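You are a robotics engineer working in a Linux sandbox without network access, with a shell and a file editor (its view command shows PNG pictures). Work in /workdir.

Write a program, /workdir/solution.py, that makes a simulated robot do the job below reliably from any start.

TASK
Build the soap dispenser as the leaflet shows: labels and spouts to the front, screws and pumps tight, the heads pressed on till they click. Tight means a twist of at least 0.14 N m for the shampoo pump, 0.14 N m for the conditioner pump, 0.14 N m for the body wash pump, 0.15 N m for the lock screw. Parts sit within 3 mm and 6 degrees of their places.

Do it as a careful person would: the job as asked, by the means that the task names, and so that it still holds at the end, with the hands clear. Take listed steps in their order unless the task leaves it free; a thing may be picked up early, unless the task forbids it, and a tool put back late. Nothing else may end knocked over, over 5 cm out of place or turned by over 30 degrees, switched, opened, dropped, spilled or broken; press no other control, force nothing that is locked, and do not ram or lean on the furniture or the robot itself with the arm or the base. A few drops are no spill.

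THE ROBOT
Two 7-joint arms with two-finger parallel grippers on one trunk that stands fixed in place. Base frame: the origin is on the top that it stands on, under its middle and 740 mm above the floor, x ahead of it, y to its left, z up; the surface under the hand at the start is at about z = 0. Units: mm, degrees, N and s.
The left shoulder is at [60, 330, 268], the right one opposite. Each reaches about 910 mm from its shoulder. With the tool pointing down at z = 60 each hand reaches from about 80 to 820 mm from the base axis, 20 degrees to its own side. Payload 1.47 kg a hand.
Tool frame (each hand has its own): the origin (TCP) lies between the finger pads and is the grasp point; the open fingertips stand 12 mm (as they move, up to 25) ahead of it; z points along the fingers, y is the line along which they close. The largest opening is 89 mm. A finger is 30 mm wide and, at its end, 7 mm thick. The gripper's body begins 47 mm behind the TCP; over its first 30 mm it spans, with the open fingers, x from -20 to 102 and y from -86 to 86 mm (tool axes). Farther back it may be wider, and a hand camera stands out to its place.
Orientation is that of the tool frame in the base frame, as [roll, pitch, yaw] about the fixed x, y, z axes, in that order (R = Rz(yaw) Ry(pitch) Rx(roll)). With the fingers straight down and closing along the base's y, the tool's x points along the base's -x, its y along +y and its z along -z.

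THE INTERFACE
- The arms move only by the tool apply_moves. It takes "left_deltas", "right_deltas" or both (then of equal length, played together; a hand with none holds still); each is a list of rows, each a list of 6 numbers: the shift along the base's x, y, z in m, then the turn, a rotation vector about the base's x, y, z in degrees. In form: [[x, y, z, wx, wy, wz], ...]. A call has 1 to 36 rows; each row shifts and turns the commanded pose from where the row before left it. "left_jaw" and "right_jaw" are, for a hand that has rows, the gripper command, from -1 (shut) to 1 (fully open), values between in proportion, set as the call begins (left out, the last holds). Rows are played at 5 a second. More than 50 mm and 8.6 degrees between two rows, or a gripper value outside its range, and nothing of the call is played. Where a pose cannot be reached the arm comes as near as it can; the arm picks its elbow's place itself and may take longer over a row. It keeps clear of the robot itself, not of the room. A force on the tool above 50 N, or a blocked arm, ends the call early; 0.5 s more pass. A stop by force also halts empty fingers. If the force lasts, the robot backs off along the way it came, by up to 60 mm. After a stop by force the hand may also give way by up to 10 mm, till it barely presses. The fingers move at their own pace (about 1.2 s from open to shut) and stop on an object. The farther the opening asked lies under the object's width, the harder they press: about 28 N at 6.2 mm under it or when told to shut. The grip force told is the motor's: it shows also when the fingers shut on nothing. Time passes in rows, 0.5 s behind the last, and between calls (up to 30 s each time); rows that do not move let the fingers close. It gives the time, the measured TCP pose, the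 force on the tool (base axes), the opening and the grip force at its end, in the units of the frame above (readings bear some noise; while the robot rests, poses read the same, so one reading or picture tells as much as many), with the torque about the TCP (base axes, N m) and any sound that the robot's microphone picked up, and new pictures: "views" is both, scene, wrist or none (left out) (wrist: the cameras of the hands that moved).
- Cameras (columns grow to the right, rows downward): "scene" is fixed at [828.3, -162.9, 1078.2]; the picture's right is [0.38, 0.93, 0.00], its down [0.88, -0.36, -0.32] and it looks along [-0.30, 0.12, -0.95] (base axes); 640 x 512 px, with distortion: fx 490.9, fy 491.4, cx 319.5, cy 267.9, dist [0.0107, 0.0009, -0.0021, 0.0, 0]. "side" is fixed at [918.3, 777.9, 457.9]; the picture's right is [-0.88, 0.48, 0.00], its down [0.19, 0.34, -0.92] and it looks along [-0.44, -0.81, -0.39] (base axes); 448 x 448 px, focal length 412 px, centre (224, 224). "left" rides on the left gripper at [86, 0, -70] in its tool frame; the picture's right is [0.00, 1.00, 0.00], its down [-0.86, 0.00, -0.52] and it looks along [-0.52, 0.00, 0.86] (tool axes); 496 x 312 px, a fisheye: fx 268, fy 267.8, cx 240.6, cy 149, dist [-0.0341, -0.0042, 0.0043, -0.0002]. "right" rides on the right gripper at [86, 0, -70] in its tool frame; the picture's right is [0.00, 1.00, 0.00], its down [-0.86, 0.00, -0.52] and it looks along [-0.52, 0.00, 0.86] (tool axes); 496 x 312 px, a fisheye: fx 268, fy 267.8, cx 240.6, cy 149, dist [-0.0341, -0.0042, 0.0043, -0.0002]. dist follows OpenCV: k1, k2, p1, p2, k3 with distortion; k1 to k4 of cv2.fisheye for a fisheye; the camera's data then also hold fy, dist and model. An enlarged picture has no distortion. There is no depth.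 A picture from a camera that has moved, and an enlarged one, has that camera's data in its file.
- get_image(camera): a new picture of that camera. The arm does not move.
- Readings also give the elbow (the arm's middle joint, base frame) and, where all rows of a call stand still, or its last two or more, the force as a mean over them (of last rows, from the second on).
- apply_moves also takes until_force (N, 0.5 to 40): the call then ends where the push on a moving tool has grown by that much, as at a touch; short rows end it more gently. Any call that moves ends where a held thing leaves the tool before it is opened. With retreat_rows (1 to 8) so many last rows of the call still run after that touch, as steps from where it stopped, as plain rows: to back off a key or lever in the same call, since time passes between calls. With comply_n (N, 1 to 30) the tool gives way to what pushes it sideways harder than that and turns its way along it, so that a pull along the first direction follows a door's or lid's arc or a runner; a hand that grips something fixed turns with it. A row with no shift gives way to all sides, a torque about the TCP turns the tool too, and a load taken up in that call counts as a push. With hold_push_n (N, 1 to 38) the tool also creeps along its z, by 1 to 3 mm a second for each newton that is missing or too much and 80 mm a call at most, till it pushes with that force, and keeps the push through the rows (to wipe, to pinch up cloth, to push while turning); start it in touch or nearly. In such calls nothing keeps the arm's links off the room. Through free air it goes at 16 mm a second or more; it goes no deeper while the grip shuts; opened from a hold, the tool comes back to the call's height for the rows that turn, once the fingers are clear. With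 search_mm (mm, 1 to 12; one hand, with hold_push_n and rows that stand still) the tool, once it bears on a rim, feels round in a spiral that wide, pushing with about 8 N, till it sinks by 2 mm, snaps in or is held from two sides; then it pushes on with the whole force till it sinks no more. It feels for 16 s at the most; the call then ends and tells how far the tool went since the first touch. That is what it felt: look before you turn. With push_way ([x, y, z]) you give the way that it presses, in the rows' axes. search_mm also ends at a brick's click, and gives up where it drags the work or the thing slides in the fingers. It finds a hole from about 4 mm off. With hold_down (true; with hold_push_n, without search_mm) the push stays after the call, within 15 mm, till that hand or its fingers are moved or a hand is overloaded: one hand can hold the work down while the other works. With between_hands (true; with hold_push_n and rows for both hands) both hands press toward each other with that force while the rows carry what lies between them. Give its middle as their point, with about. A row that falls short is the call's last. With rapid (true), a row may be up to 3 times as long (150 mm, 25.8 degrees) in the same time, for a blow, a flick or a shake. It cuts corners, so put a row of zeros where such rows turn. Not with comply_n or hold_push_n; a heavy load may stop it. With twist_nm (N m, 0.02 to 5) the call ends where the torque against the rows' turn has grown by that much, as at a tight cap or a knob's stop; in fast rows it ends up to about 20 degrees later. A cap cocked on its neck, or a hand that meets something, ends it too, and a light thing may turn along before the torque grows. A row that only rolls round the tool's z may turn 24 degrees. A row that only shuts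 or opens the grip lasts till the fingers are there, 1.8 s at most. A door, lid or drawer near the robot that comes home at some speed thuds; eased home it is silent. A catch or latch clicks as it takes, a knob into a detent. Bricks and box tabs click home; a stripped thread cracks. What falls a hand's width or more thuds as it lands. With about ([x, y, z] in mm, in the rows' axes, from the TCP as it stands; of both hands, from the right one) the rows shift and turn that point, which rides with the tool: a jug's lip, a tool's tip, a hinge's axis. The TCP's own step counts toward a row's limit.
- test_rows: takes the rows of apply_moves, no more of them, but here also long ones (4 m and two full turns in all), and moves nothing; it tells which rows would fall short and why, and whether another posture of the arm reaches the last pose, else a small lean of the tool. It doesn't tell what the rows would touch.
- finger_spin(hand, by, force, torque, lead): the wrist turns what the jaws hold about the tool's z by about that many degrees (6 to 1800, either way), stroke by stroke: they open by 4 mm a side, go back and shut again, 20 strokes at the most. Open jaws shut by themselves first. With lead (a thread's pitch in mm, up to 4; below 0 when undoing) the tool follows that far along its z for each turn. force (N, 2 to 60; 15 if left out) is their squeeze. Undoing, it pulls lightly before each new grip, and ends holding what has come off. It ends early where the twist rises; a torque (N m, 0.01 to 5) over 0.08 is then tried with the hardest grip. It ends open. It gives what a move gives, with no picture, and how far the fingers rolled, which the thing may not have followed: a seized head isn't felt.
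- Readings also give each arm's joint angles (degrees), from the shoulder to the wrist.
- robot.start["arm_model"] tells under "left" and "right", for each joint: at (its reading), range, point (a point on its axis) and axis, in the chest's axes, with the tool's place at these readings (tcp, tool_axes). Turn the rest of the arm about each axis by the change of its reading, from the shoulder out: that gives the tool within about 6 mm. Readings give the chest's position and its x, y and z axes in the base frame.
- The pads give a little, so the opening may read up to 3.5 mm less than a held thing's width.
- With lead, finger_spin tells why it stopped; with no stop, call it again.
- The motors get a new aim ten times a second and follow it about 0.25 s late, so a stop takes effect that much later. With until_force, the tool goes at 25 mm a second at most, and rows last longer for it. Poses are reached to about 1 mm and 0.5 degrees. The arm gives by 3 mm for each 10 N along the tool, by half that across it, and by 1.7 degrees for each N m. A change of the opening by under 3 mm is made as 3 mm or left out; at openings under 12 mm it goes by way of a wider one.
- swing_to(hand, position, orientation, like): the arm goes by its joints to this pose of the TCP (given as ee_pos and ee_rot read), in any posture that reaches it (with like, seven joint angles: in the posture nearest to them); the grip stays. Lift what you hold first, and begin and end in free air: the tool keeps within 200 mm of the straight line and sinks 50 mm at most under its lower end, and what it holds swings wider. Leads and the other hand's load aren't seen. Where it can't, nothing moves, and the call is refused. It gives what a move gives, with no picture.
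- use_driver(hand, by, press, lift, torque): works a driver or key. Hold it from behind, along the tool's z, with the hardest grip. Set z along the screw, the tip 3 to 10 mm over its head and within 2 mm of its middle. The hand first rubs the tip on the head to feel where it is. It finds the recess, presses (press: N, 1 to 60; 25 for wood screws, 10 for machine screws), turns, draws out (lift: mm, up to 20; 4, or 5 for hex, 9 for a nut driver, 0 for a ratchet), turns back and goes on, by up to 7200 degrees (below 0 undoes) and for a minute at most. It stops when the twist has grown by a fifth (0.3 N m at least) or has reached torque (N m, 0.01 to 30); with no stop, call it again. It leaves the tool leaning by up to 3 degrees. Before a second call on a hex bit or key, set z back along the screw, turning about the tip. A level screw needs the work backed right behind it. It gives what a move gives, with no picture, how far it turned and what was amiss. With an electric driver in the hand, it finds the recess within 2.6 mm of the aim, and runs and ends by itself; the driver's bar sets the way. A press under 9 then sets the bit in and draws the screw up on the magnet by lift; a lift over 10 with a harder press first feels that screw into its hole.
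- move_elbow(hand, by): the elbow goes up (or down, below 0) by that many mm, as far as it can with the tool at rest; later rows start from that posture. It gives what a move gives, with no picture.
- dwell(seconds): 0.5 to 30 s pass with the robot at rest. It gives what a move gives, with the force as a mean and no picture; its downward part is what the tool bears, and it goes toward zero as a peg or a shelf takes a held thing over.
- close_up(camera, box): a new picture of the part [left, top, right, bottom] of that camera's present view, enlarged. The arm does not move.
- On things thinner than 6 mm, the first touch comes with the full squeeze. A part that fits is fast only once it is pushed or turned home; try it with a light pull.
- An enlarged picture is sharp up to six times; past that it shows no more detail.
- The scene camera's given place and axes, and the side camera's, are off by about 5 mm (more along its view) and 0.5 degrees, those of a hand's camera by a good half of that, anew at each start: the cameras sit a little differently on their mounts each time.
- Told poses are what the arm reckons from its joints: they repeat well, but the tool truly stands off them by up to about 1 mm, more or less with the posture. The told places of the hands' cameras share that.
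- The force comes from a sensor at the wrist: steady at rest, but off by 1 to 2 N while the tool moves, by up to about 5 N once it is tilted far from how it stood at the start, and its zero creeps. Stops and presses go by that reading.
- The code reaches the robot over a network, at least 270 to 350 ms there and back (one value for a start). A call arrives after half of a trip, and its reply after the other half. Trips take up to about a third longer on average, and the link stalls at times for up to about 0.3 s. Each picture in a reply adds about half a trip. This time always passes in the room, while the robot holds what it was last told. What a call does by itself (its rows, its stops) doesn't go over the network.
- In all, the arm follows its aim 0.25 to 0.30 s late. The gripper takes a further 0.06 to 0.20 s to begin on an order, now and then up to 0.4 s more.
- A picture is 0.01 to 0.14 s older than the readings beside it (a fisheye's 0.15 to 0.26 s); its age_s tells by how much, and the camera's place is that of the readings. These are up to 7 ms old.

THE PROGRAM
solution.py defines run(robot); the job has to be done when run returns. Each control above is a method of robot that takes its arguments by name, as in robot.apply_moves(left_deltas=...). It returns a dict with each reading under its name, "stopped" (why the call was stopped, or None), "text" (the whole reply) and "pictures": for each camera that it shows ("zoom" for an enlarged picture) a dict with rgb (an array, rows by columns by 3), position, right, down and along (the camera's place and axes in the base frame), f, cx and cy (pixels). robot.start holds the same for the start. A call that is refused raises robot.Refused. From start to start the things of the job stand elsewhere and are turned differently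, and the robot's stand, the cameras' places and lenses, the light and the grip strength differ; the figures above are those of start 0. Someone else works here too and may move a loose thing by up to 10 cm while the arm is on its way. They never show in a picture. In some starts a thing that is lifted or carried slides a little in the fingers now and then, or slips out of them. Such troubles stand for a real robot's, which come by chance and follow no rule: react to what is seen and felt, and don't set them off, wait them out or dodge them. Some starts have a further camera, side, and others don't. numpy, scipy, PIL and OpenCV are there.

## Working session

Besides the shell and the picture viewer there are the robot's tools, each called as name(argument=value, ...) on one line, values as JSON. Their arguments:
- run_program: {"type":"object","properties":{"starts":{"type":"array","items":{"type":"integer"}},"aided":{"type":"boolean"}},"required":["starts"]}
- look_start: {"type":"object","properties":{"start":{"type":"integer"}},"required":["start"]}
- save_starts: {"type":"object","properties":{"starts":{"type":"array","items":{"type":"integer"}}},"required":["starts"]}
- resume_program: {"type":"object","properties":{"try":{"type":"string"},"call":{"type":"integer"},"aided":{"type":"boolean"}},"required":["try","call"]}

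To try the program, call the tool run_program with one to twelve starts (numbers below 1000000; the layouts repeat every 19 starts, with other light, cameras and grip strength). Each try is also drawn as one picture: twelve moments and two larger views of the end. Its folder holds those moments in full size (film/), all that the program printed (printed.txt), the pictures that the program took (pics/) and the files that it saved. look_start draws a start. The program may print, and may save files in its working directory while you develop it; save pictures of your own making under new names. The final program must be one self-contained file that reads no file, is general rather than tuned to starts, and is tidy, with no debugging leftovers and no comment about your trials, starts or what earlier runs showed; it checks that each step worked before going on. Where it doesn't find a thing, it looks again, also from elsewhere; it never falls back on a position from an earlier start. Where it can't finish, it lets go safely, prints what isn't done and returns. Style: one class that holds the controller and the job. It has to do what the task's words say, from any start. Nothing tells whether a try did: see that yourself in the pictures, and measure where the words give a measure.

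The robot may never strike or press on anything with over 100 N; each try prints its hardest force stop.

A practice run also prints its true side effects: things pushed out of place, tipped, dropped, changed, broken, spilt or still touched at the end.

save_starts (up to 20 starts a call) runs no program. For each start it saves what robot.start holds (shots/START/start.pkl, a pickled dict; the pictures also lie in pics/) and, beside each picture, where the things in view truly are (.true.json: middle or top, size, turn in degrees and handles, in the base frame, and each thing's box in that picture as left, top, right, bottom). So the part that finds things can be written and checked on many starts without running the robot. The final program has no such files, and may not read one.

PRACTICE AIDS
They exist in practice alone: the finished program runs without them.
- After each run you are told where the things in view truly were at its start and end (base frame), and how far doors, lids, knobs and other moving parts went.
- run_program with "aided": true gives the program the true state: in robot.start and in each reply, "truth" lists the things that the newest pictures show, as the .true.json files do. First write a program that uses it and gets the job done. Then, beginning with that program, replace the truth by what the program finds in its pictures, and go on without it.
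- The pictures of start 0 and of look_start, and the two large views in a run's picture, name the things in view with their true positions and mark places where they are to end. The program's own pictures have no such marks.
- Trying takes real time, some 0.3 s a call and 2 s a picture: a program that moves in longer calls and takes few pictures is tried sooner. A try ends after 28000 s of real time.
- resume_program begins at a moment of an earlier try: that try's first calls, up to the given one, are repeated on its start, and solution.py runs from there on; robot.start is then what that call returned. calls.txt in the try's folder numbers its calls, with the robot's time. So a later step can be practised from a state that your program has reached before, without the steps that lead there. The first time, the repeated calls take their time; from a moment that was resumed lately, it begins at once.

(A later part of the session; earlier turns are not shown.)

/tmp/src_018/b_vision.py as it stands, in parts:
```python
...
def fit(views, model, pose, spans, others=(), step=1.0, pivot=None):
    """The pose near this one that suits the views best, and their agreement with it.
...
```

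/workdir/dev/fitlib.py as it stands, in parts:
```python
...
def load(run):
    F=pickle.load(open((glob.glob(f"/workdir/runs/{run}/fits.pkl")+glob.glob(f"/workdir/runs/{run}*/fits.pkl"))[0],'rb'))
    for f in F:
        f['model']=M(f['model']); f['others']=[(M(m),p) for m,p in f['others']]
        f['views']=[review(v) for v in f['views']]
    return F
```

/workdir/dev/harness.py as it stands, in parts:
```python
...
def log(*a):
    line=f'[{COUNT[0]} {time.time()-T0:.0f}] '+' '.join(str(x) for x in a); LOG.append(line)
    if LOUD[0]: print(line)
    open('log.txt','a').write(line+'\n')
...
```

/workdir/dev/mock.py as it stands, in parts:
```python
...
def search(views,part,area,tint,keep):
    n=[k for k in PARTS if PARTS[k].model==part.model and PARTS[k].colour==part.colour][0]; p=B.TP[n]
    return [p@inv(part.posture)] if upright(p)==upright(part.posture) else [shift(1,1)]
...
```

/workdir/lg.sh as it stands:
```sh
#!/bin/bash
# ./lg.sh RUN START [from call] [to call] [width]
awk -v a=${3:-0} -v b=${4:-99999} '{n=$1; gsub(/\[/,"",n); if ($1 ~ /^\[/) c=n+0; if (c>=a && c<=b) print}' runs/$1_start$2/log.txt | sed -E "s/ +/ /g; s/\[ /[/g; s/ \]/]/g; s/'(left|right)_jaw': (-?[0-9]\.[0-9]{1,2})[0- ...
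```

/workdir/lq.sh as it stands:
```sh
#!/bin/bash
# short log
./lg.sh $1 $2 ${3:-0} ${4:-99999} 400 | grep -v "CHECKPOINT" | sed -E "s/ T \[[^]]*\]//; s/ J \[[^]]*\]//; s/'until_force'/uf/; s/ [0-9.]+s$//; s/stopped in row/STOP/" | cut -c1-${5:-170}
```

View /tmp/m.jpg

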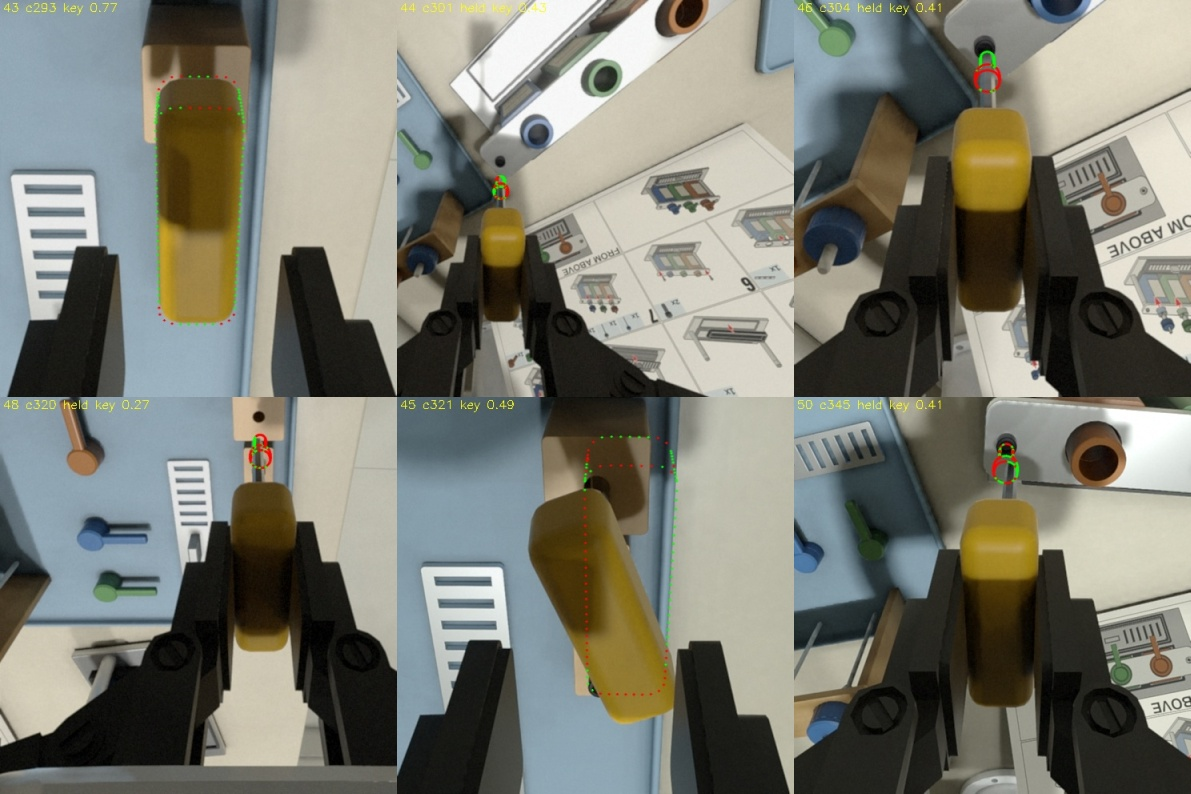

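```bash
cd /workdir; ./lq.sh 019 169 118 150 200; grep -n "hex key" runs/01[5-8]*/log.txt | cut -c1-160 | head -30
```

```text
118 TRUE bottle yoke [551.0, 72.0, 140.0] 69.0 tilt 20
118 r 10 {uf: 3} t411 [543.6 74.4 160.2] y69 l19.9 F [-0.3 -0.1 -1.5] gap 40.0 27.8 
118 dipped yoke 1 0 0.1
119 TRUE shampoo flask [579.0, 127.0, 73.0] -111.0 tilt 1
119 TRUE conditioner flask [556.0, 69.0, 73.0] -111.0 tilt 1
119 TRUE bottle yoke [556.0, 69.0, 139.0] 69.0 tilt 20
119 r 8 {uf: 8} t414 [548.8 71.4 160.1] y69 l19.9 F [-0.5 0. -1.5] gap 40.0 27.6 
120 TRUE bottle yoke [558.0, 69.0, 135.0] 69.0 tilt 0
120 r 12 {uf: 4} t417 [557.3 68.6 156.7] y69 l0.0 F [-0.5 0.1 -1.6] gap 40.0 27.7 
121 TRUE shampoo flask [578.0, 128.0, 73.0] -111.0 tilt 0
121 TRUE conditioner flask [556.0, 70.0, 73.0] -111.0 tilt 0
121 TRUE bottle yoke [556.0, 70.0, 118.0] 69.0 tilt 0
121 r 14 {uf: 5} t421 [555.9 70. 139.9] y69 l0.1 F [-1.1 -0.1 1.7] gap 40.0 27.5 
121 short yoke [0. 0.] -0.6
122 r 3 {jaw 0.12} t423 [556.1 70.4 139.] y69 l0.1 F [-0.4 0.2 -0.4] gap 49.7 0.0 
123 r 4 t424 [556.4 70.1 183.2] y69 l0.0 F [-0.3 0.1 -0.6] gap 49.7 0.1 
124 fit26 yoke [556.58 70.36 116.05 68.48 0.] d [0.53 -0.62 1.05 0. 0. -0.2] score 0.89
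124 seated yoke 0.89 [0.53 -0.62 1.05 0. 0. -0.2]
124 STEP the first screw t424
125 r 20 t431 [330.4 -540.1 330.2] y-38 l0.4 F [-0.4 0.1 -0.3] gap 49.7 0.1 
129 l 14 t437 [649.6 429.7 161.8] y-50 l0.2 F [0.5 -0.1 0.7] gap 56.5 0.1 
131 l 18 t442 [645.6 445.9 151.2] y70 l0.2 F [0.3 -0.1 0.7] gap 56.5 0.0 
132 fit27 pump tray [530.31 397.97 0. 86.3 0.] d [-1.21 2.11 0. 0. 0. 0.07] score 0.74
132 inspect [640.39 433.27 16. 0. 0.] 0.66
132 fit28 inspect [640.39 433.27 4. 0. 0.] d [-0.93 -0.25 0. 0. 0. 0.] score 0.85
133 l 20 t459 [647. 383.7 74.8] y-54 l0.4 F [0.3 -0.2 0.6] gap 56.5 0.0 
135 l 19 t464 [646. 400.5 82.5] y66 l0.5 F [0.4 -0.2 0.7] gap 56.5 0.0 
136 fit29 pump tray [530.53 398. 0. 86.47 0.] d [0.04 -0.22 0. 0. 0. 0.16] score 0.72
136 inspect [638.27 389.4 16. 0. 0.] 0.69
136 fit30 inspect [638.27 389.4 4. 0. 0.] d [-0.04 -0.13 0. 0. 0. 0.] score 0.81
137 l 19 t482 [647.4 425.5 151.2] y-50 l0.4 F [0.3 0.1 0.6] gap 56.5 0.1 
139 l 18 t487 [644.3 443.2 151.6] y70 l0.4 F [-0.1 -0.2 0.7] gap 56.5 0.1 
140 fit31 pump tray [530.46 397.89 0. 86.39 0.] d [-0.11 0.07 0. 0. 0. -0.08] score 0.74
140 inspect [640.5 433.21 16. 0. 0.] 0.67
140 fit32 inspect [640.5 433.21 4. 0. 0.] d [0.12 -0.06 0. 0. 0. 0.] score 0.89
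140 PLAN first screw left w9.8 take 0.4 lean 12 wound 50 cost 0.2 
141 TRUE hex key [645.0, 480.0, 60.0] 106.0 tilt 4
141 l 8 {jaw -0.55} t501 [638.5 430.3 80.] y60 l12.0 F [-0.1 -0.2 0.6] gap 20.5 0.0 
142 fit33 first screw [641.6 433.51 4. 60. 0.] d [0.81 -0.8 0. 0. 0. -0.] score 0.12
143 l 2 t503 [638.2 430. 61.9] y60 l12.0 F [0.5 -0.1 1.1] gap 20.5 0.0 
144 l 4 {uf: 6} t505 [638.3 430.2 51.8] y60 l12.0 F [0. 0. 0.7] gap 20.5 0.1 
145 l 4 {uf: 3} t507 [638.2 429.8 48.8] y60 l12.0 F [0.2 -0.1 0.9] gap 20.5 0.0 
146 TRUE screw [([641.0, 434.0, 16.0], 1)]
146 l 3 {jaw -1.0} t509 [638.2 429.8 48.8] y60 l12.0 F [0.3 0. 1.] gap 8.6 28.2 
147 TRUE screw [([641.0, 434.0, 36.0], 1)]
147 l 4 {uf: 7} t510 [638.7 429.9 68.8] y60 l12.0 F [0.5 -0.2 0.4] gap 8.6 27.9 
148 l move_elbow {'by': 100} t512 [638.6 430. 68.6] y60 l12.0 F [0.3 -0.1 0.7] gap 8.6 27.9 
149 TRUE screw [([594.0, 167.0, 167.0], 1)]
149 l 16 t516 [589.7 168.9 200.] y-21 l12.2 F [0.4 0.4 1.] gap 8.6 27.7 
150 moved 0.9
150 fit34 held first screw [594.48 166.68 155.56 -21.05 0.18] d [0.82 -0.19 -0.01 -0.08 0.09 -0.] score 0.80
150 fit35 stand [537.28 76.17 0. -111.16 0.] d [1.07 0.54 0. 0. 0. 0.16] score 0.73
runs/016_start101/log.txt:298:[165 1764]       TRUE hex key [643.0, 384.0, 60.0] 87.0 tilt 2
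runs/016_start101/log.txt:302:[168 1781]       TRUE hex key [642.0, 384.0, 60.0] 87.0 tilt 2
runs/016_start109/log.txt:345:[192 2088]       TRUE hex key [533.0, 353.0, 60.0] 90.0 tilt 0
runs/016_start113/log.txt:342:[184 1935]       TRUE hex key [634.0, 303.0, 60.0] 93.0 tilt 0
runs/018_start135/log.txt:389:[204 2515]       TRUE hex key [589.0, 400.0, 60.0] 91.0 tilt 0
runs/018_start139/log.txt:295:[166 1880]       TRUE hex key [643.0, 384.0, 60.0] 87.0 tilt 1
runs/018_start139/log.txt:299:[169 1896]       TRUE hex key [644.0, 384.0, 60.0] 87.0 tilt 2
runs/018_start147/log.txt:474:[241 2546]       TRUE hex key [533.0, 353.0, 60.0] 90.0 tilt 0
runs/018_start151/log.txt:397:[214 2629]       TRUE hex key [634.0, 303.0, 60.0] 93.0 tilt 0
runs/018_start151/log.txt:433:[235 2946]       TRUE hex key [639.0, 302.0, 60.0] 93.0 tilt 2
```

```bash
cd /workdir; ls runs/019_start153/pics | tr '\n' ' ' | cut -c1-1500; echo; grep -n "close_up\|get_image" runs/019_start153/calls.txt | sed -n '45,70p' | cut -c1-140
```

```text
000_left.json 000_left.png 000_right.json 000_right.png 000_scene.json 000_scene.png 000_side.json 000_side.png 005_zoom.json 005_zoom.png 006_zoom.json 006_zoom.png 007_zoom.json 007_zoom.png 011_left.json 011_left.png 014_zoom.json 014_zoom.png 016_left.json 016_left.png 019_zoom.json 019_zoom.png 023_zoom.json 023_zoom.png 026_zoom.json 026_zoom.png 028_zoom.json 028_zoom.png 031_zoom.json 031_zoom.png 035_zoom.json 035_zoom.png 041_zoom.json 041_zoom.png 049_zoom.json 049_zoom.png 053_zoom.json 053_zoom.png 060_zoom.json 060_zoom.png 064_zoom.json 064_zoom.png 066_zoom.json 066_zoom.png 074_zoom.json 074_zoom.png 078_zoom.json 078_zoom.png 085_zoom.json 085_zoom.png 088_zoom.json 088_zoom.png 091_zoom.json 091_zoom.png 099_zoom.json 099_zoom.png 102_zoom.json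 102_zoom.png 109_zoom.json 109_zoom.png 111_zoom.json 111_zoom.png 119_zoom.json 119_zoom.png 122_zoom.json 122_zoom.png 131_zoom.json 131_zoom.png 134_zoom.json 134_zoom.png 135_zoom.json 135_zoom.png 136_zoom.json 136_zoom.png 138_zoom.json 138_zoom.png 140_zoom.json 140_zoom.png 143_zoom.json 143_zoom.png 145_zoom.json 145_zoom.png 148_zoom.json 148_zoom.png 150_zoom.json 150_zoom.png 152_zoom.json 152_zoom.png 160_zoom.json 160_zoom.png 163_zoom.json 163_zoom.png 184_zoom.json 184_zoom.png 186_zoom.json 186_zoom.png 187_zoom.json 187_zoom.png 189_zoom.json 189_zoom.png 334_zoom.json 334_zoom.png 335_zoom.json 335_zoom.png 337_zoom.json 337_zoom.png 340_zoom.json 340_zoom.png 348_zoom.json 348_zoom.png 351_zoom.js

158:158 492.3 s close_up
160:160 496.6 s close_up
297:297 771.8 s close_up
298:298 773.8 s close_up
300:300 777.8 s close_up
302:302 784.5 s close_up
310:310 800.9 s close_up
313:313 807.5 s close_up
329:329 848.9 s close_up
332:332 854.8 s close_up
339:339 873.9 s close_up
346:346 886.1 s close_up
349:349 891.3 s close_up
358:358 909.6 s close_up
363:363 921.4 s close_up
368:368 934.0 s close_up
370:370 938.2 s close_up
377:377 951.8 s close_up
380:380 956.7 s close_up
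389:389 973.3 s close_up
394:394 986.2 s close_up
396:396 990.6 s close_up
403:403 1003.5 s close_up
406:406 1009.5 s close_up
415:415 1029.2 s close_up
```

```bash
cd /workdir; python3 - <<'E'
import cv2,numpy as np
ims=[]
for r,n in(('153',42),('152',42),('156',41),('157',46),('161',43),('168',41)):
    import glob,re
    L=[l for l in open(f'runs/019_start{r}/log.txt') if re.search(r'fit\d+ first screw',l)]
    k=[int(re.search(r'fit(\d+)',l)[1]) for l in L]
    f=f'runs/019_start{r}/fit{k[-2]:03d}.jpg'; im=cv2.imread(f); print(f,im.shape)
    ims.append(cv2.resize(im,(600,300)))
cv2.imwrite('/tmp/m.jpg',np.vstack([np.hstack(ims[i:i+2]) for i in(0,2,4)]))
E
python3 - <<'E'
import json,glob
for f in sorted(glob.glob('/workdir/runs/019_start153/pics/1[68]*_zoom.json')): d=json.load(open(f)); print(f,d.get('f'),d.get('position'),d.get('size'))
E
```

```text
runs/019_start153/fit042.jpg (431, 431, 3)
runs/019_start152/fit042.jpg (431, 431, 3)
runs/019_start156/fit042.jpg (431, 431, 3)
runs/019_start157/fit047.jpg (431, 431, 3)
runs/019_start161/fit044.jpg (431, 431, 3)
runs/019_start168/fit042.jpg (432, 432, 3)
/workdir/runs/019_start153/pics/160_zoom.json 347.7 [502.6, 40.0, 270.9] None
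/workdir/runs/019_start153/pics/163_zoom.json 993.9 [502.8, 39.6, 240.5] None
/workdir/runs/019_start153/pics/184_zoom.json 1588.9 [500.6, 41.8, 270.4] None
/workdir/runs/019_start153/pics/186_zoom.json 414.9 [426.0, 8.4, 269.8] None
/workdir/runs/019_start153/pics/187_zoom.json 1568.8 [426.0, 8.4, 269.8] None
/workdir/runs/019_start153/pics/189_zoom.json 1571.3 [509.3, 48.4, 269.4] None
```

```bash
cd /workdir; python3 - <<'E'
import cv2,numpy as np,json,glob
ims=[]
for r in('153','152','156','157','161','168','164','165'):
    fs=[f for f in sorted(glob.glob(f'runs/019_start{r}/pics/*_zoom.json')) if json.load(open(f))['f']>1500 and json.load(open(f))['position'][2]>255 and json.load(open(f))['position'][2]<275]
    f=fs[min(2,len(fs)-1)]; im=cv2.imread(f.replace('json','png')); h,w=im.shape[:2]; print(f,im.shape)
    c=im[h//2-110:h//2+110,w//2-110:w//2+110]
    c=(255*(c/255.)**0.6).astype('uint8')
    ims.append(cv2.resize(c,(330,330),interpolation=cv2.INTER_CUBIC))
cv2.imwrite('/tmp/m.jpg',np.vstack([np.hstack(ims[i:i+4]) for i in(0,4)]))
E
```

```text
runs/019_start153/pics/189_zoom.json (496, 496, 3)
runs/019_start152/pics/179_zoom.json (496, 496, 3)
runs/019_start156/pics/320_zoom.json (496, 496, 3)
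runs/019_start157/pics/359_zoom.json (496, 496, 3)
runs/019_start161/pics/350_zoom.json (496, 496, 3)
runs/019_start168/pics/320_zoom.json (496, 496, 3)
runs/019_start164/pics/329_zoom.json (496, 496, 3)
runs/019_start165/pics/327_zoom.json (496, 496, 3)
```

View /tmp/m.jpg

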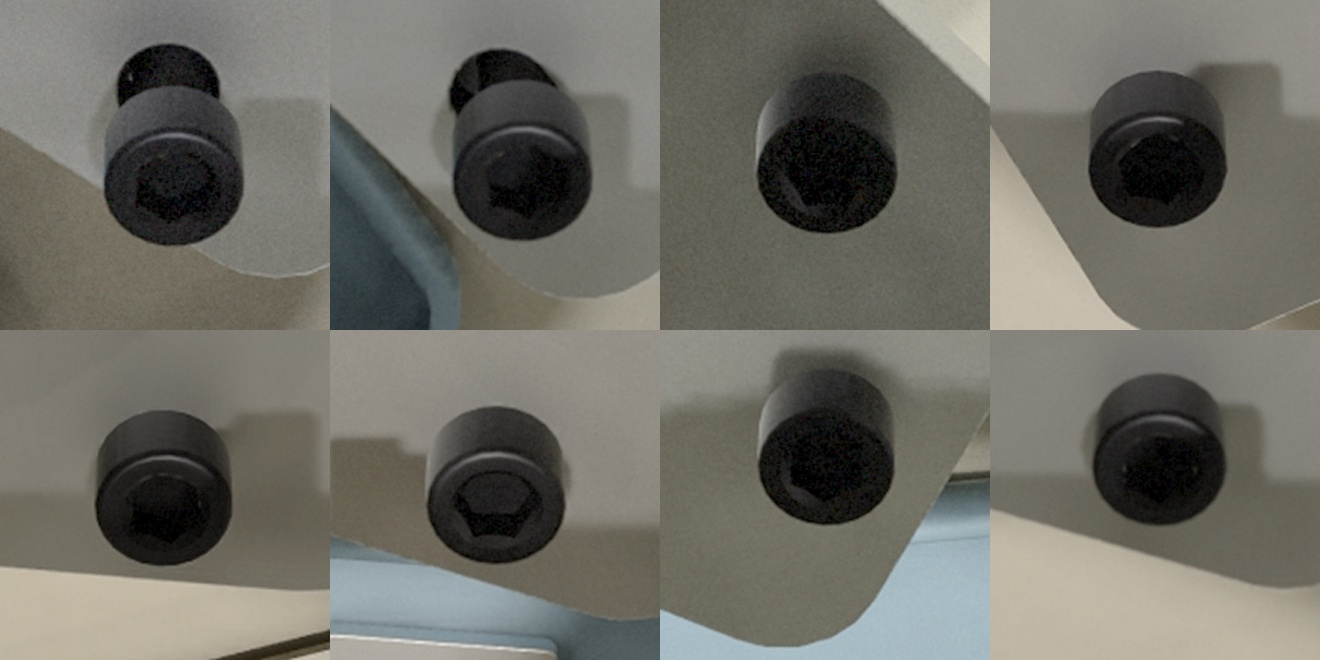

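```bash
cd /workdir; ./lq.sh 019 159 112 160 210
```

```text
114 l 15 t369 [608.4 335.3 162.7] y-59 l0.1 F [0.2 0.2 -1.2] gap 56.5 0.1 
116 l 18 t374 [608.7 351.5 151.5] y61 l0.1 F [0.1 -0.2 -1.] gap 56.5 0.0 
117 fit27 pump tray [496.16 303.93 0. 86.46 0.] d [-1.02 -1.83 0. 0. 0. -0.12] score 0.71
117 inspect [606.31 339.29 16. 0. 0.] 0.78
117 fit28 inspect [606.31 339.29 4. 0. 0.] d [-0.03 -0.58 0. 0. 0. 0.] score 0.94
118 l 20 t388 [605.6 289.5 74.7] y-63 l0.1 F [0.3 0.1 -0.8] gap 56.5 0.0 
120 l 19 t393 [605.7 306. 82.2] y56 l0.1 F [0.1 0. -1.1] gap 56.5 0.1 
121 fit29 pump tray [495.86 303.91 0. 86.49 0.] d [-0.04 0.3 0. 0. 0. 0.03] score 0.70
121 inspect [603.45 295.2 16. 0. 0.] 0.7
121 fit30 inspect [603.45 295.2 4. 0. 0.] d [-0.89 0.33 0. 0. 0. 0.] score 0.83
122 l 19 t408 [611.6 329.6 151.] y-59 l0.1 F [0.2 0. -1.4] gap 56.5 0.0 
124 l 18 t414 [610.9 347.5 151.9] y61 l0.2 F [0. 0.2 -1.2] gap 56.5 0.0 
125 fit31 pump tray [496.07 303.97 0. 86.4 0.] d [0.08 -0.21 0. 0. 0. -0.09] score 0.71
125 inspect [606.62 339.17 16. 0. 0.] 0.76
125 fit32 inspect [606.62 339.17 4. 0. 0.] d [-0.69 -0.12 0. 0. 0. 0.] score 0.92
125 PLAN first screw left w9.8 take 0.5 lean 12 wound 59 cost 0.2 
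126 TRUE hex key [611.0, 386.0, 60.0] 86.0 tilt 2
126 l 7 {jaw -0.55} t424 [605.9 335.7 136.8] y60 l11.8 F [-0.2 -0.4 2.1] gap 20.4 0.2 STOP 6 ( 
126 TEXT stops so far: 1, the hardest at 50 N / STOP 6 (left hand): the force on the tool passed its limit at 50 N (the readings are from after the stop); the commanded pose is now the measured one
126 FAILED the first screw the left hand was stopped: STOP 6 (left hand): the force on the tool passed its limit at 50 N (the readings are from after the stop); the commanded pose is now the measured one
128 r dwell {'seconds': 0.5} t426 [328.8 -540.7 330.7] y-38 l0.1 F [0.2 0.1 0.2] gap 49.6 0.0 
128 TEXT stops so far: 1, the hardest at 50 N
129 l 5 {uf: 8} t428 [605.8 335.6 161.] y60 l11.7 F [0.4 -0.2 -0.9] gap 20.4 0.1 
130 l 12 t432 [329.1 540. 328.6] y38 l0.3 F [0.2 0.1 -1.3] gap 20.4 0.1 
133 find stand [501.21 -38.47 0. -155.04 0.] [0.84 0.84 0.84 0.72]
133 find pump tray [494.6 305.11 0. 86.56 0.] [0.7 0.69 0.49 0.36]
133 find flask tray [483.11 -313.72 0. -85.03 0.] [0.86 0.86 0.86 0.86]
133 find grid [546.14 262.09 4. 86.59 0.] [0.96 0.95 0.75 0.75]
133 find pan [573.09 -305.9 4. 95.04 0.] [0.83 0.83 0.63 0.56]
133 find key [608.44 386.28 4. 86.57 0.] [0.59 0.58 0.49 0.48]
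133 find key [608.38 386.15 4. 87.13 0.] [0.58 0.58 0.47 0.45]
133 find orange pump [389.28 311.6 11. 0. 0.] [0.77 0.77 0.55 0.45]
133 find green pump [392.56 367.61 11. 0. 0.] [0.75 0.74 0.51 0.43]
133 find blue pump [385.99 255.61 11. 0. 0.] [0.72 0.72 0.5 0.32]
133 find orange head [466.34 342.28 4. -4.11 0.] [0.76 0.76 0.52 0.44]
133 find green head [458.62 222.08 4. -5.09 0.] [0.77 0.77 0.61 0.54]
133 find blue head [475.62 271.45 4. 48.49 0.] [0.75 0.75 0.64 0.59]
137 l move_elbow {'by': 100} t467 [329.8 539.4 328.5] y38 l0.4 F [0.3 0.1 -1.4] gap 20.4 0.1 
138 l 15 t471 [608. 334.5 165.7] y-59 l0.1 F [-0.1 0.6 -1.3] gap 20.4 0.1 
140 l 18 t476 [608.2 352.4 155.2] y61 l0.0 F [0.2 0.4 -1.2] gap 20.4 0.0 
141 fit33 pump tray [496.48 303.88 0. 86.45 0.] d [-1.11 -1.95 0. 0. 0. -0.1] score 0.61
141 inspect [606.54 339.22 16. 0. 0.] 0.78
141 fit34 inspect [606.54 339.22 4. 0. 0.] d [3.17 -3.77 0. 0. 0. 0.] score 0.92
142 l 19 t493 [604.5 287.9 74.4] y-64 l0.2 F [0. 0.4 -1.4] gap 20.4 0.0 
144 l 18 t498 [606. 306.4 82.9] y56 l0.2 F [0.1 0.5 -1.3] gap 20.4 0.1 
145 fit35 pump tray [495.87 304.55 0. 86.14 0.] d [0.63 0.66 0. 0. 0. -0.31] score 0.73
145 inspect [603.57 295.33 16. 0. 0.] 0.7
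145 fit36 inspect [603.57 295.33 4. 0. 0.] d [3.21 -2.66 0. 0. 0. 0.] score 0.86
146 l 19 t515 [612.5 330.4 154.3] y-59 l0.1 F [0.1 0.2 -1.3] gap 20.4 0.1 
148 l 18 t520 [610.7 348.2 155.4] y61 l0.1 F [0.4 0.4 -1.4] gap 20.4 0.0 
149 fit37 pump tray [496.06 304.25 0. 86.28 0.] d [-0.29 -0.21 0. 0. 0. 0.14] score 0.75
149 inspect [606.44 339.28 16. 0. 0.] 0.77
149 fit38 inspect [606.44 339.28 4. 0. 0.] d [-0.1 0.05 0. 0. 0. 0.] score 0.92
149 PLAN first screw left w9.8 take 0.6 lean 12 wound 89 cost 0.2 
150 l 10 {jaw -0.55} t536 [606.3 335.4 79.2] y90 l11.7 F [0.2 0.6 -1.] gap 20.4 0.1 
151 fit39 first screw [607.44 338.28 4. 90. 0.] d [-1. -1. 0. 0. 0. 0.] score 0.00
152 l 2 t538 [606.3 335.5 61.5] y90 l11.9 F [-0.4 0.7 -1.3] gap 20.4 0.1 
153 l 4 {uf: 6} t540 [606.3 334.7 51.2] y90 l11.9 F [0.4 0.4 -1.] gap 20.4 0.0 
154 l 4 {uf: 3} t541 [606.2 334.8 49.] y90 l11.9 F [0.2 0.5 -1.1] gap 20.4 0.0 
155 TRUE screw [([607.0, 339.0, 16.0], 1)]
155 l 3 {jaw -1.0} t543 [606.1 334.8 48.9] y90 l11.9 F [0.1 0.5 -1.2] gap 10.1 27.5 
156 TRUE screw [([607.0, 340.0, 36.0], 1)]
156 l 4 {uf: 7} t545 [606.3 334.9 68.6] y90 l11.9 F [0.4 0.4 -1.1] gap 10.1 28.1 
157 TRUE screw [([415.0, -101.0, 168.0], 1)]
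157 l 25 t551 [412.5 -96.2 200.7] y-65 l12.2 F [0.3 0.5 -1.2] gap 10.1 28.3 
158 TRUE screw [([415.0, -100.0, 168.0], 1)]
158 moved 0.3
158 fit40 held first screw [414.02 -100.4 156.27 -64.89 0.37] d [0.23 -0.14 -0.01 -0.02 0.04 0.] score 0.76
158 fit41 stand [502.05 -35.87 0. -155.25 0.] d [-1.86 -2. 0. 0. 0. -0.22] score 0.55
159 TRUE screw [([417.0, -98.0, 146.0], 1)]
159 l 3 t556 [414.4 -93.8 178.8] y-65 l12.1 F [0.3 0.6 -1.3] gap 10.1 28.6 
160 TRUE screw [([417.0, -98.0, 136.0], 1)]
160 l 3 {uf: 4.0} t557 [414.5 -93.4 169.3] y-65 l12.2 F [0.1 0.6 -1.] gap 10.1 27.9 
```

```bash
cd /workdir; ./lg.sh 019 159 160 200 400 | grep -v CHECK | sed -E "s/ J \[[^]]*\]//; s/ [0-9.]+s$//" | cut -c1-190
```

```text
160 TRUE screw [([417.0, -98.0, 136.0], 1)]
160 l 3 {'until_force': 4.0} t557 [414.5 -93.4 169.3] y-65 l12.2 F [0.1 0.6 -1.] T [-0.12 0.02 -0.02] gap 10.1 27.9 
161 moved 0.3
161 fit42 held first screw [416.21 -97.39 124.58 -65.39 0.33] d [-0.25 -0.2 -0.01 -0.45 0.25 0.] score 0.92
161 fit43 yoke [510.2 -53.61 115. 24.75 0.] d [-0.03 0.47 -0. 0. 0. -0.] score 0.90
162 TRUE screw [([416.0, -98.0, 136.0], 0)]
162 l 3 t560 [413.4 -93.9 169.] y-65 l12.1 F [0.5 0.2 -1.2] T [-0.08 0.06 -0.02] gap 10.1 27.9 
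163 TRUE screw [([416.0, -98.0, 127.0], 1)]
163 l 19 {'until_force': 3} t564 [413.7 -94.1 159.1] y-65 l12.3 F [0.9 0. -0.8] T [-0.18 0.02 -0.03] gap 10.1 28.0 stopped in row 14 
163 short first screw [0. 0.] 5.2
164 TRUE screw [([416.0, -96.0, 129.0], 1)]
164 l 3 t565 [413.7 -91.4 161.8] y-65 l12.1 F [0.1 0.5 -1.2] T [-0.12 0.01 -0.02] gap 10.1 27.8 
165 TRUE screw [([416.0, -96.0, 127.0], 1)]
165 l 10 {'until_force': 3} t567 [414. -91.6 159.9] y-65 l12.1 F [0.2 0.6 -0.7] T [-0.13 0.02 -0.02] gap 10.1 28.0 stopped in row 5 ( 
165 short first screw [-0.9 0.] 6.0
166 TRUE screw [([416.0, -98.0, 129.0], 1)]
166 l 3 t568 [413.4 -93.8 161.8] y-65 l12.1 F [0.2 0.8 -0.9] T [-0.15 0.02 -0.03] gap 10.1 27.7 
167 TRUE dispenser stand [503.0, -37.0, 58.0] -155.0 tilt 0
167 TRUE bottle yoke [511.0, -55.0, 118.0] -155.0 tilt 0
167 TRUE screw [([416.0, -99.0, 121.0], 0)]
167 l 11 {'until_force': 3} t571 [413.6 -94.2 153.8] y-65 l12.0 F [-0.4 1.1 -0.5] T [-0.12 -0.02 0.02] gap 8.8 27.7 stopped in row 9 ( 
167 short first screw [0.9 0.] -0.1
168 l 3 {jaw -0.55} t572 [413.6 -94.1 153.7] y-65 l12.1 F [0.2 0.8 -1.1] T [-0.15 0.03 -0.03] gap 19.5 0.0 
169 l 4 t574 [414. -93.6 199.1] y-65 l12.1 F [0.1 0.5 -1.5] T [-0.13 -0.01 -0.01] gap 19.9 0.0 
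170 fit44 first screw [415.54 -98.28 108.96 -65.25 0.] d [0.94 -0.66 -0.54 0. 0. 0.] score 0.91
170 seated first screw 0.91 [0.94 -0.66 -0.54 0. 0. -0.]
170 STEP tightening the first screw t574
171 l 12 {jaw -0.55} t579 [416.9 -97. 199.9] y245 l0.4 F [0.3 0.8 -0.9] T [-0.13 0.07 0.] gap 19.5 0.0 
172 fit45 stand [502.23 -36.79 0. -155.23 0.] d [0.22 0.92 0. 0. 0. 0.02] score 0.54
174 l 12 {jaw -0.55} t585 [415.8 -97.9 198.7] y-50 l0.2 F [0. 0.7 -1.3] T [-0.12 0.02 -0.01] gap 19.5 0.0 
175 fit46 first screw [415.88 -98.57 109.08 -65.23 0.] d [0.38 -0.27 -0.42 0. 0. -0.] score 0.91
175 left first screw 6.1 False
176 l 2 t587 [415. -98.3 184.2] y-50 l0.2 F [0.1 0.7 -0.8] T [-0.11 0.03 -0.01] gap 19.5 0.1 
177 l 9 {'until_force': 4.0} t590 [415. -98.6 153.3] y-50 l0.2 F [0.2 0.6 -1.2] T [-0.09 0.04 -0.01] gap 19.5 0.0 
178 l 12 {'until_force': 3} t593 [415.4 -98.8 145.4] y-50 l0.2 F [0. 0.6 1.5] T [-0.06 0.03 0.] gap 19.5 0.0 
179 l 1 t594 [415.4 -98.8 145.4] y-50 l0.2 F [-0.1 0.8 1.5] T [-0.1 0.01 0.] gap 19.5 0.1 
180 l 3 {jaw -0.65} t596 [415.5 -98.9 145.4] y-50 l0.2 F [-0.3 1.2 1.7] T [-0.1 0.03 -0.01] gap 14.1 0.7 
181 TRUE shampoo flask [567.0, -29.0, 73.0] -156.0 tilt 1
181 TRUE conditioner flask [511.0, -55.0, 73.0] -156.0 tilt 0
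181 TRUE bottle yoke [511.0, -54.0, 118.0] -154.0 tilt 0
181 l 6 t598 [415.8 -98.5 145.4] y70 l0.2 F [0.1 0.9 -0.5] T [-0.12 -0.02 0.] gap 13.7 0.0 
182 l 3 {jaw -1.0} t600 [416. -98.7 145.2] y70 l0.1 F [2.5 -0.6 -1.3] T [-0.14 0.01 -0.01] gap 9.7 28.3 
183 TRUE screw [([416.0, -99.0, 120.0], 0)]
183 l 11 {'twist_nm': 0.18} t604 [415.9 -98.7 145.] y210 l0.1 F [1.3 -1.8 0.8] T [-0.06 0.04 0.06] gap 9.7 28.0 
184 TRUE conditioner flask [510.0, -55.0, 73.0] -156.0 tilt 0
184 l 3 {jaw -0.65} t606 [415.7 -98.3 145.2] y210 l0.1 F [0.7 -0.3 1.5] T [-0.14 0.03 -0.02] gap 15.1 0.1 
185 TRUE shampoo flask [566.0, -28.0, 74.0] -155.0 tilt 1
185 TRUE bottle yoke [511.0, -53.0, 118.0] -154.0 tilt 0
185 l 11 t609 [415.1 -98.5 145.2] y70 l0.1 F [0.3 0.5 -0.5] T [-0.11 0.05 -0.01] gap 15.1 0.1 
186 l 3 {jaw -1.0} t611 [416.1 -98.6 145.3] y70 l0.1 F [2.5 -0.9 -1.] T [-0.15 0.01 0.01] gap 9.7 27.4 
187 TRUE shampoo flask [567.0, -29.0, 73.0] -155.0 tilt 1
187 TRUE conditioner flask [511.0, -55.0, 73.0] -156.0 tilt 0
187 TRUE bottle yoke [511.0, -54.0, 118.0] -154.0 tilt 0
187 l 11 {'twist_nm': 0.18} t616 [415.9 -98.8 145.2] y210 l0.1 F [1.3 -1.6 0.7] T [-0.09 0.02 0.07] gap 9.7 28.0 
188 l 3 {jaw -0.65} t618 [415.7 -98.4 145.4] y210 l0.0 F [0.2 0.5 1.7] T [-0.09 0.04 0.] gap 14.7 0.0 
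189 TRUE shampoo flask [567.0, -28.0, 74.0] -155.0 tilt 1
189 TRUE conditioner flask [510.0, -55.0, 73.0] -156.0 tilt 0
189 TRUE bottle yoke [511.0, -53.0, 118.0] -154.0 tilt 0
189 l 11 t621 [415. -98. 145.3] y70 l0.1 F [0. 0.6 -0.3] T [-0.11 -0.02 0.] gap 14.7 0.1 
190 TRUE shampoo flask [566.0, -28.0, 74.0] -155.0 tilt 1
190 l 3 {jaw -1.0} t623 [415.9 -98.2 145.4] y70 l0.1 F [2. -0.7 -1.2] T [-0.16 -0.03 -0.01] gap 9.7 28.3 
191 TRUE shampoo flask [567.0, -29.0, 73.0] -155.0 tilt 1
191 TRUE conditioner flask [511.0, -55.0, 73.0] -155.0 tilt 0
191 TRUE bottle yoke [511.0, -54.0, 118.0] -154.0 tilt 0
191 TRUE screw [([416.0, -99.0, 119.0], 0)]
191 l 11 {'twist_nm': 0.18} t628 [415.8 -98.4 145.3] y210 l0.1 F [-0.7 1.8 1.5] T [-0.12 0.01 0.07] gap 9.7 28.4 
192 l 3 {jaw -0.65} t630 [416.3 -99. 145.2] y209 l0.0 F [0.2 0.3 1.6] T [-0.11 0. 0.01] gap 15.1 0.1 
193 TRUE shampoo flask [567.0, -28.0, 73.0] -155.0 tilt 1
193 TRUE bottle yoke [511.0, -53.0, 118.0] -154.0 tilt 0
193 l 11 t633 [415.4 -97.8 145.2] y70 l0.3 F [0. 0.6 -0.7] T [-0.12 0.02 -0.01] gap 15.1 0.0 
194 TRUE shampoo flask [567.0, -28.0, 74.0] -155.0 tilt 1
194 l 3 {jaw -1.0} t635 [416.1 -98.2 145.5] y70 l0.2 F [2.6 1.1 -1.2] T [-0.12 0. 0.] gap 9.7 27.7 
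195 TRUE shampoo flask [567.0, -29.0, 73.0] -155.0 tilt 1
195 TRUE bottle yoke [511.0, -54.0, 118.0] -154.0 tilt 0
195 l 11 {'twist_nm': 0.18} t639 [415.5 -98.8 145.2] y210 l0.3 F [2. -1.1 0.3] T [-0.06 -0.03 0.07] gap 9.7 27.7 
196 l 3 {jaw -0.65} t640 [415.5 -99.3 145.4] y210 l0.3 F [0.4 0.4 1.7] T [-0.12 -0.03 0.01] gap 15.1 0.2 
197 TRUE shampoo flask [567.0, -28.0, 74.0] -155.0 tilt 1
197 TRUE conditioner flask [510.0, -55.0, 73.0] -155.0 tilt 0
197 TRUE bottle yoke [511.0, -53.0, 118.0] -154.0 tilt 0
197 l 11 t643 [415.5 -98.3 145.3] y70 l0.1 F [-0.3 0.8 -0.1] T [-0.12 -0.03 0.] gap 15.5 0.0 
198 l 3 {jaw -1.0} t645 [416. -98.4 145.3] y70 l0.0 F [2.4 -0.4 -0.9] T [-0.14 -0.01 -0.05] gap 9.7 27.6 
199 TRUE shampoo flask [567.0, -29.0, 73.0] -155.0 tilt 1
199 TRUE conditioner flask [511.0, -55.0, 73.0] -155.0 tilt 0
199 TRUE bottle yoke [511.0, -54.0, 118.0] -154.0 tilt 0
199 TRUE screw [([416.0, -99.0, 118.0], 0)]
199 l 11 {'twist_nm': 0.18} t649 [415.7 -98.2 145.2] y269 l0.1 F [0.5 1. -0.5] T [-0.13 -0.02 -0.02] gap 9.7 27.7 stopped in row 10 
199 TEXT stops so far: 1, the hardest at 50 N / stopped in row 10 (left hand): the torque grew by the amount asked; the commanded pose is now the measured one
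200 l 4 {'twist_nm': 0.18} t651 [415.9 -98.3 145.2] y237 l0.1 F [0. 0.8 -0.9] T [-0.1 0. 0.06] gap 9.7 28.1 
200 WRUNG True -40.0
```

```bash
cd /workdir; cat dev/harness.py
```

```text
# ================= development harness (not part of the final program)
import pickle, time, traceback, base64, zlib, os
np.set_printoptions(suppress=True, precision=2, linewidth=170)
def xyzw(p): return np.array([*p[:3,3],yaw_of(p),lean_of(p)])
def six(p): return np.array([*p[:3,3],*Rotation.from_matrix(p[:3,:3]).as_rotvec(degrees=True)])
def draw(view,items,gain=1.3,others=()):
    im=(255*(np.clip(view['rgb'][...,::-1],0,255)/255.)**(1/gain)).astype(np.uint8).copy()
    for model,pose in items:
        pts,px,n=visible_edges(view,model,pose,spacing(model),others)
        if not len(pts): continue
        o,t=nearest_edges(view,px,n,max(.45/grain(view,apply(pose,pts.mean(0))),1))
        for p,k in zip(px,t): cv2.circle(im,tuple(int(v) for v in p*16),14,(0,255,0) if k>.5 else(0,0,255),-1,cv2.LINE_AA,4)
    return im
def slim(v): return {k:x for k,x in v.items() if k not in('image','fields')}
T0=time.time(); LOG=[]; FITS=[]; COUNT=[0]; LOUD=[False]
def log(*a):
    line=f'[{COUNT[0]} {time.time()-T0:.0f}] '+' '.join(str(x) for x in a); LOG.append(line)
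    if LOUD[0]: print(line)
    open('log.txt','a').write(line+'\n')
_fit=fit; PEND=[]; SAVE=[True]
def fit(views,model,pose,spans,others=(),step=1.0,pivot=None):
    r=_fit(views,model,pose,spans,others,step,pivot)
    PEND.append((views,model,pose,spans,others,step,pivot,r)); return r
def flush(tag,pose=None):
    if not PEND: return
    views,model,start,spans,others,step,pivot,r=max(PEND,key=lambda p:p[7][1]) if pose is None else min(PEND,key=lambda p:np.abs(p[7][0]-pose).sum()); PEND.clear()
    k=len(FITS); FITS.append(dict(tag=tag,views=[slim(v) for v in views],model=[tuple(s) for s in model],start=start,spans=spans,others=[([tuple(s) for s in m],p) for m,p in others],step=step,pivot=pivot,pose=r[0],score=r[1],call=COUNT[0]))
    for v in FITS[-1]['views']: v['screens']=[([tuple(s) for s in m],p) for m,p in v['screens']]
    log(f'  fit{k}',tag,xyzw(r[0]),'d',six(inv(start)@r[0]),f'score {r[1]:.2f}')
    im=draw(views[-1],[(model,r[0])],others=others); cv2.putText(im,f'{k} c{COUNT[0]} {tag} {r[1]:.2f}',(3,14),0,.5,(0,255,255),1); cv2.imwrite(f'fit{k:03}.jpg',im)
class TimeUp(BaseException): pass
class Dev(Builder):
    truth={}
    def call(self,control,**a):
        COUNT[0]+=1
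        if self.state['t']>self.cap: self.cap=1e9; raise TimeUp()
        r=Builder.call(self,control,**a)
        for t in r.get('truth') or []:
            old=self.truth.get(t['name']); self.truth[t['name']]=t
            if t['name']!='lock screw' and old and np.abs(np.array(old['centre'])-t['centre']).max()>0.5 and 'tray' not in t['name'] and 'towel' not in t['name'] and 'leaflet' not in t['name']: log('      TRUE',t['name'],t['centre'],t['yaw'],'tilt',t['tilt'])
        sc=[(t['centre'],t['tilt']) for t in r.get('truth') or [] if t['name']=='lock screw']
        new=[x for x in sc if x not in self.truth.setdefault('screws',[])]
        if new: self.truth['screws']+=new; log('      TRUE screw',new)
        if control not in('get_image','close_up'):
            h='left' if any('left' in str(k) for k in list(a)+[a.get('hand')]) else 'right'
            opts={k:v for k,v in a.items() if 'deltas' not in k}
            extra={k:v for k,v in r.items() if k not in self.robot.start and k!='truth' and 'so far' not in k and 'mean force' not in k and 'joints allow' not in k and not k.startswith('stopped in') and not (control=='move_elbow' and 'out of reach' in k)}
            if control=='test_rows': log('   ',r['text'][:600].replace('\n',' / '))
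            else: log('   ',h[0],control if control!='apply_moves' else len(a[h+'_deltas']),opts or '',f"t{r['t']:.0f}",xyzw(self.reading(h))[:3],f'y{tool_yaw(self.reading(h)):.0f} l{180-lean_of(self.reading(h)):.1f}','F',np.array(r[h+'_wrist_force']),'T',np.array(r[h+'_torque']),'gap',r[h+'_finger_gap'],r[h+'_gripper_force'],'J',[round(j) for j in r[h+'_joint angles']],(r['stopped'] or '')[:18],extra or '')
            if control not in('apply_moves','test_rows','move_elbow') or (r['stopped'] and 'as much as was asked' not in r['stopped']): log('      TEXT',' / '.join(l for l in r['text'].split('\n') if not l.startswith(('left_','right_','chest','t:','left joints','right joints')))[:500])
        return r
    def note(self,what,*a):
        if what=='calibrated': log('mount',a[0],six(a[1]),'stand',xyzw(a[2]),np.round(a[3],2)); PEND.clear()
        elif what=='find':
            f=sorted(a[1],key=lambda x:-x[1]); log('find',a[0],xyzw(f[0][0]),np.array([x[1] for x in f[:4]])); PEND.clear()
        elif what in('inspect','examined'):
            p,x=a[-2:]; log(what,xyzw(p@shift(z=12*(what=='inspect'))),round(x,2)); flush(what,p)
        elif what=='plan':
            name,(hand,hold),take,cost,start,goal,aside=a; t=start@hold.pose
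            log('PLAN',name,hand,f'w{hold.width} take {take:.1f} lean {180-lean_of(t):.0f} wound {wrist_turn(hand,t):.0f} cost {cost:.1f}','ASIDE '+str(xyzw(goal)) if aside else '')
        elif what=='shove': log('SHOVE',a[:3],[xyzw(p) for p in a[3:] if p is not None])
        else: log(what,*[six(x) if getattr(x,'shape',0)==(4,4) else x for x in a])
        if what=='FAILED':
            try: self.snap('failed',self.places['stand'][:3,3] if 'stand' in self.places else (500,0),250)
            except Exception as e: log('snap',e)
    def measure(self,views,name,spans):
        PEND.clear(); r=Builder.measure(self,views,name,spans); flush(name); return r
    def check_load(self,view,widely):
        PEND.clear(); Builder.check_load(self,view,widely); flush('held '+self.load.name,self.tools[self.load.hand]@self.load.grip)
    def face_front(self,name):
        Builder.face_front(self,name); flush('label'); log('front',xyzw(self.places[name]))
    cap=1e9
    def attempt(self,step,lost):
        log('STEP',step.what,f"t{self.state['t']:.0f}"); return Builder.attempt(self,step,lost)
    def only(self,*words):
        all_=list(Builder.steps(self)); self.steps=lambda:[s for s in all_ if any(w in s.what for w in words)]; self.build(); del self.steps
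    def layout(self):
        t=[t for t in self.robot.start['truth'] if t['name']=='dispenser stand'][0]['centre']
        return min(STANDS,key=lambda k:np.linalg.norm(np.array(STANDS[k])-t[:2]))
    def snap(self,tag,centre,half=130):
        v=self.look('scene',((Solid(2*half,2*half,1,0,half),),shift(*centre[:2])),margin=0); cv2.imwrite(f'snap_{COUNT[0]}_{tag}.jpg',np.clip(v['rgb'][...,::-1],0,255).astype(np.uint8)); return v
def guarded(f):
    def run(robot):
        try: f(robot)
        except TimeUp: log('TIME UP'); print('time up')
        except Exception: log(traceback.format_exc()); print(traceback.format_exc()[-900:])
        finally: pickle.dump(FITS,open('fits.pkl','wb'))
    return run
STANDS={0: [496.0, 10.0], 1: [492.0, 5.0], 2: [488.0, -3.0], 3: [449.0, 70.0], 4: [460.0, 23.0], 5: [478.0, -14.0], 6: [537.0, -1.0], 7: [503.0, -38.0], 8: [484.0, 55.0], 9: [561.0, 32.0], 10: [557.0, -82.0], 11: [539.0, 96.0], 12: [528.0, 6.0], 13: [551.0, 50.0], 14: [423.0, -34.0], 15: [525.0, -105.0], 16: [536.0, 51.0], 17: [537.0, 77.0], 18: [558.0, -124.0]}
```

```bash
cd /workdir; ls runs/019_start153 | grep -v "^fit0" ; sed -n '300,316p' runs/019_start153/calls.txt; cat mk.sh; cat dev/t9.py
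```

```text
calls.txt
film
film.png
fits.pkl
log.txt
pics
printed.txt
solution.py
300 777.8 s close_up
301 784.2 s apply_moves
302 784.5 s close_up
303 786.4 s apply_moves
304 788.3 s apply_moves
305 790.0 s apply_moves
306 792.1 s apply_moves
307 793.9 s apply_moves
308 795.4 s apply_moves
309 800.5 s apply_moves
310 800.9 s close_up
311 805.6 s apply_moves
312 807.2 s apply_moves
313 807.5 s close_up
314 809.7 s apply_moves
315 827.9 s use_driver
316 829.0 s apply_moves
#!/bin/bash
cd /workdir; export OMP_NUM_THREADS=1; (timeout 550 python3 dev/mock.py 0 2 3 6 8 9 10 11 12 13 > /tmp/o0 2>&1 & timeout 550 python3 dev/mock.py 1 4 5 7 14 15 16 17 18 > /tmp/o1 2>&1; wait); sort -n /tmp/o0 /tmp/o1 | cut -c1-260
class T9(Dev):
    lastleft=99; probe=True; fallback=False
    def wring(self,hand,left,first):
        if not first and left>2.5 and left>self.lastleft-1: self.fallback=True; log('WRING STALLED')
        self.lastleft=left
        if self.fallback and left>1:
            self.call('finger_spin',hand=hand,by=1150,lead=min(left/3,1),force=60,torque=.2); self.tools[hand]=self.reading(hand); return False
        firm=Dev.wring(self,hand,left,first)
        if firm and self.probe:
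            self.probe=False; out=[]
            def stroke(way,t,n=5):
                self.jaws(hand,20); self.move(hand,shift(*self.tools[hand][:3,3])@downward(bearing(hand,self.tools[hand])),rest=0); self.jaws(hand,0)
                y=tool_yaw(self.tools[hand]); z=self.state[hand+'_torque'][2]
                ok=self.play(hand,[(0,0,0,0,0,4*way)]*n,twist_nm=t); out.append((way,t,'free' if ok else 'STOP',round(wrap(tool_yaw(self.tools[hand])-y)),round(self.state[hand+'_torque'][2]-z,2)))
            for t in(.2,.23,.27): stroke(-1,t,8)
            for t in(.1,.15,.19): stroke(1,t,8)
            log('LADDER',out)
            self.jaws(hand,20); self.move(hand,shift(*self.tools[hand][:3,3])@downward(bearing(hand,self.tools[hand])),rest=0)
            firm=Dev.wring(self,hand,0,False)
        return firm
    def build(self,skip=()):
        steps=[s for s in self.steps() if not any(w in s.what for w in skip)]; bad=[]
        while steps:
            step=min((s for s in steps if s.stage==steps[0].stage),key=lambda s:self.hemmed_in(s.part)); steps.remove(step)
            try: ok=self.attempt(step,False)
            except Exception: log(traceback.format_exc()); ok=False
            if not ok:
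                bad.append(step.what)
                if step.stage==1 or step.stage==5: break
                try: self.clear()
                except Exception: log(traceback.format_exc())
                if self.load: break
                w=step.what.split()
                if 'screw' in step.what: steps=[s for s in steps if ' '.join(w[-2:]) not in s.what]
                if 'pump' in step.what: steps=[s for s in steps if w[-2]+' head' not in s.what]
                if 'flask' in step.what: steps=[s for s in steps if w[-2]+' ' not in s.what]
        self.clear(); print('BAD',bad,[s.what for s in steps]); log('END',bad)
@guarded
def run(robot):
    b=T9(robot); log('LAYOUT',b.layout()); b.cap=2100; b.build()
    b.snap('end',b.places['stand'][:3,3])
```

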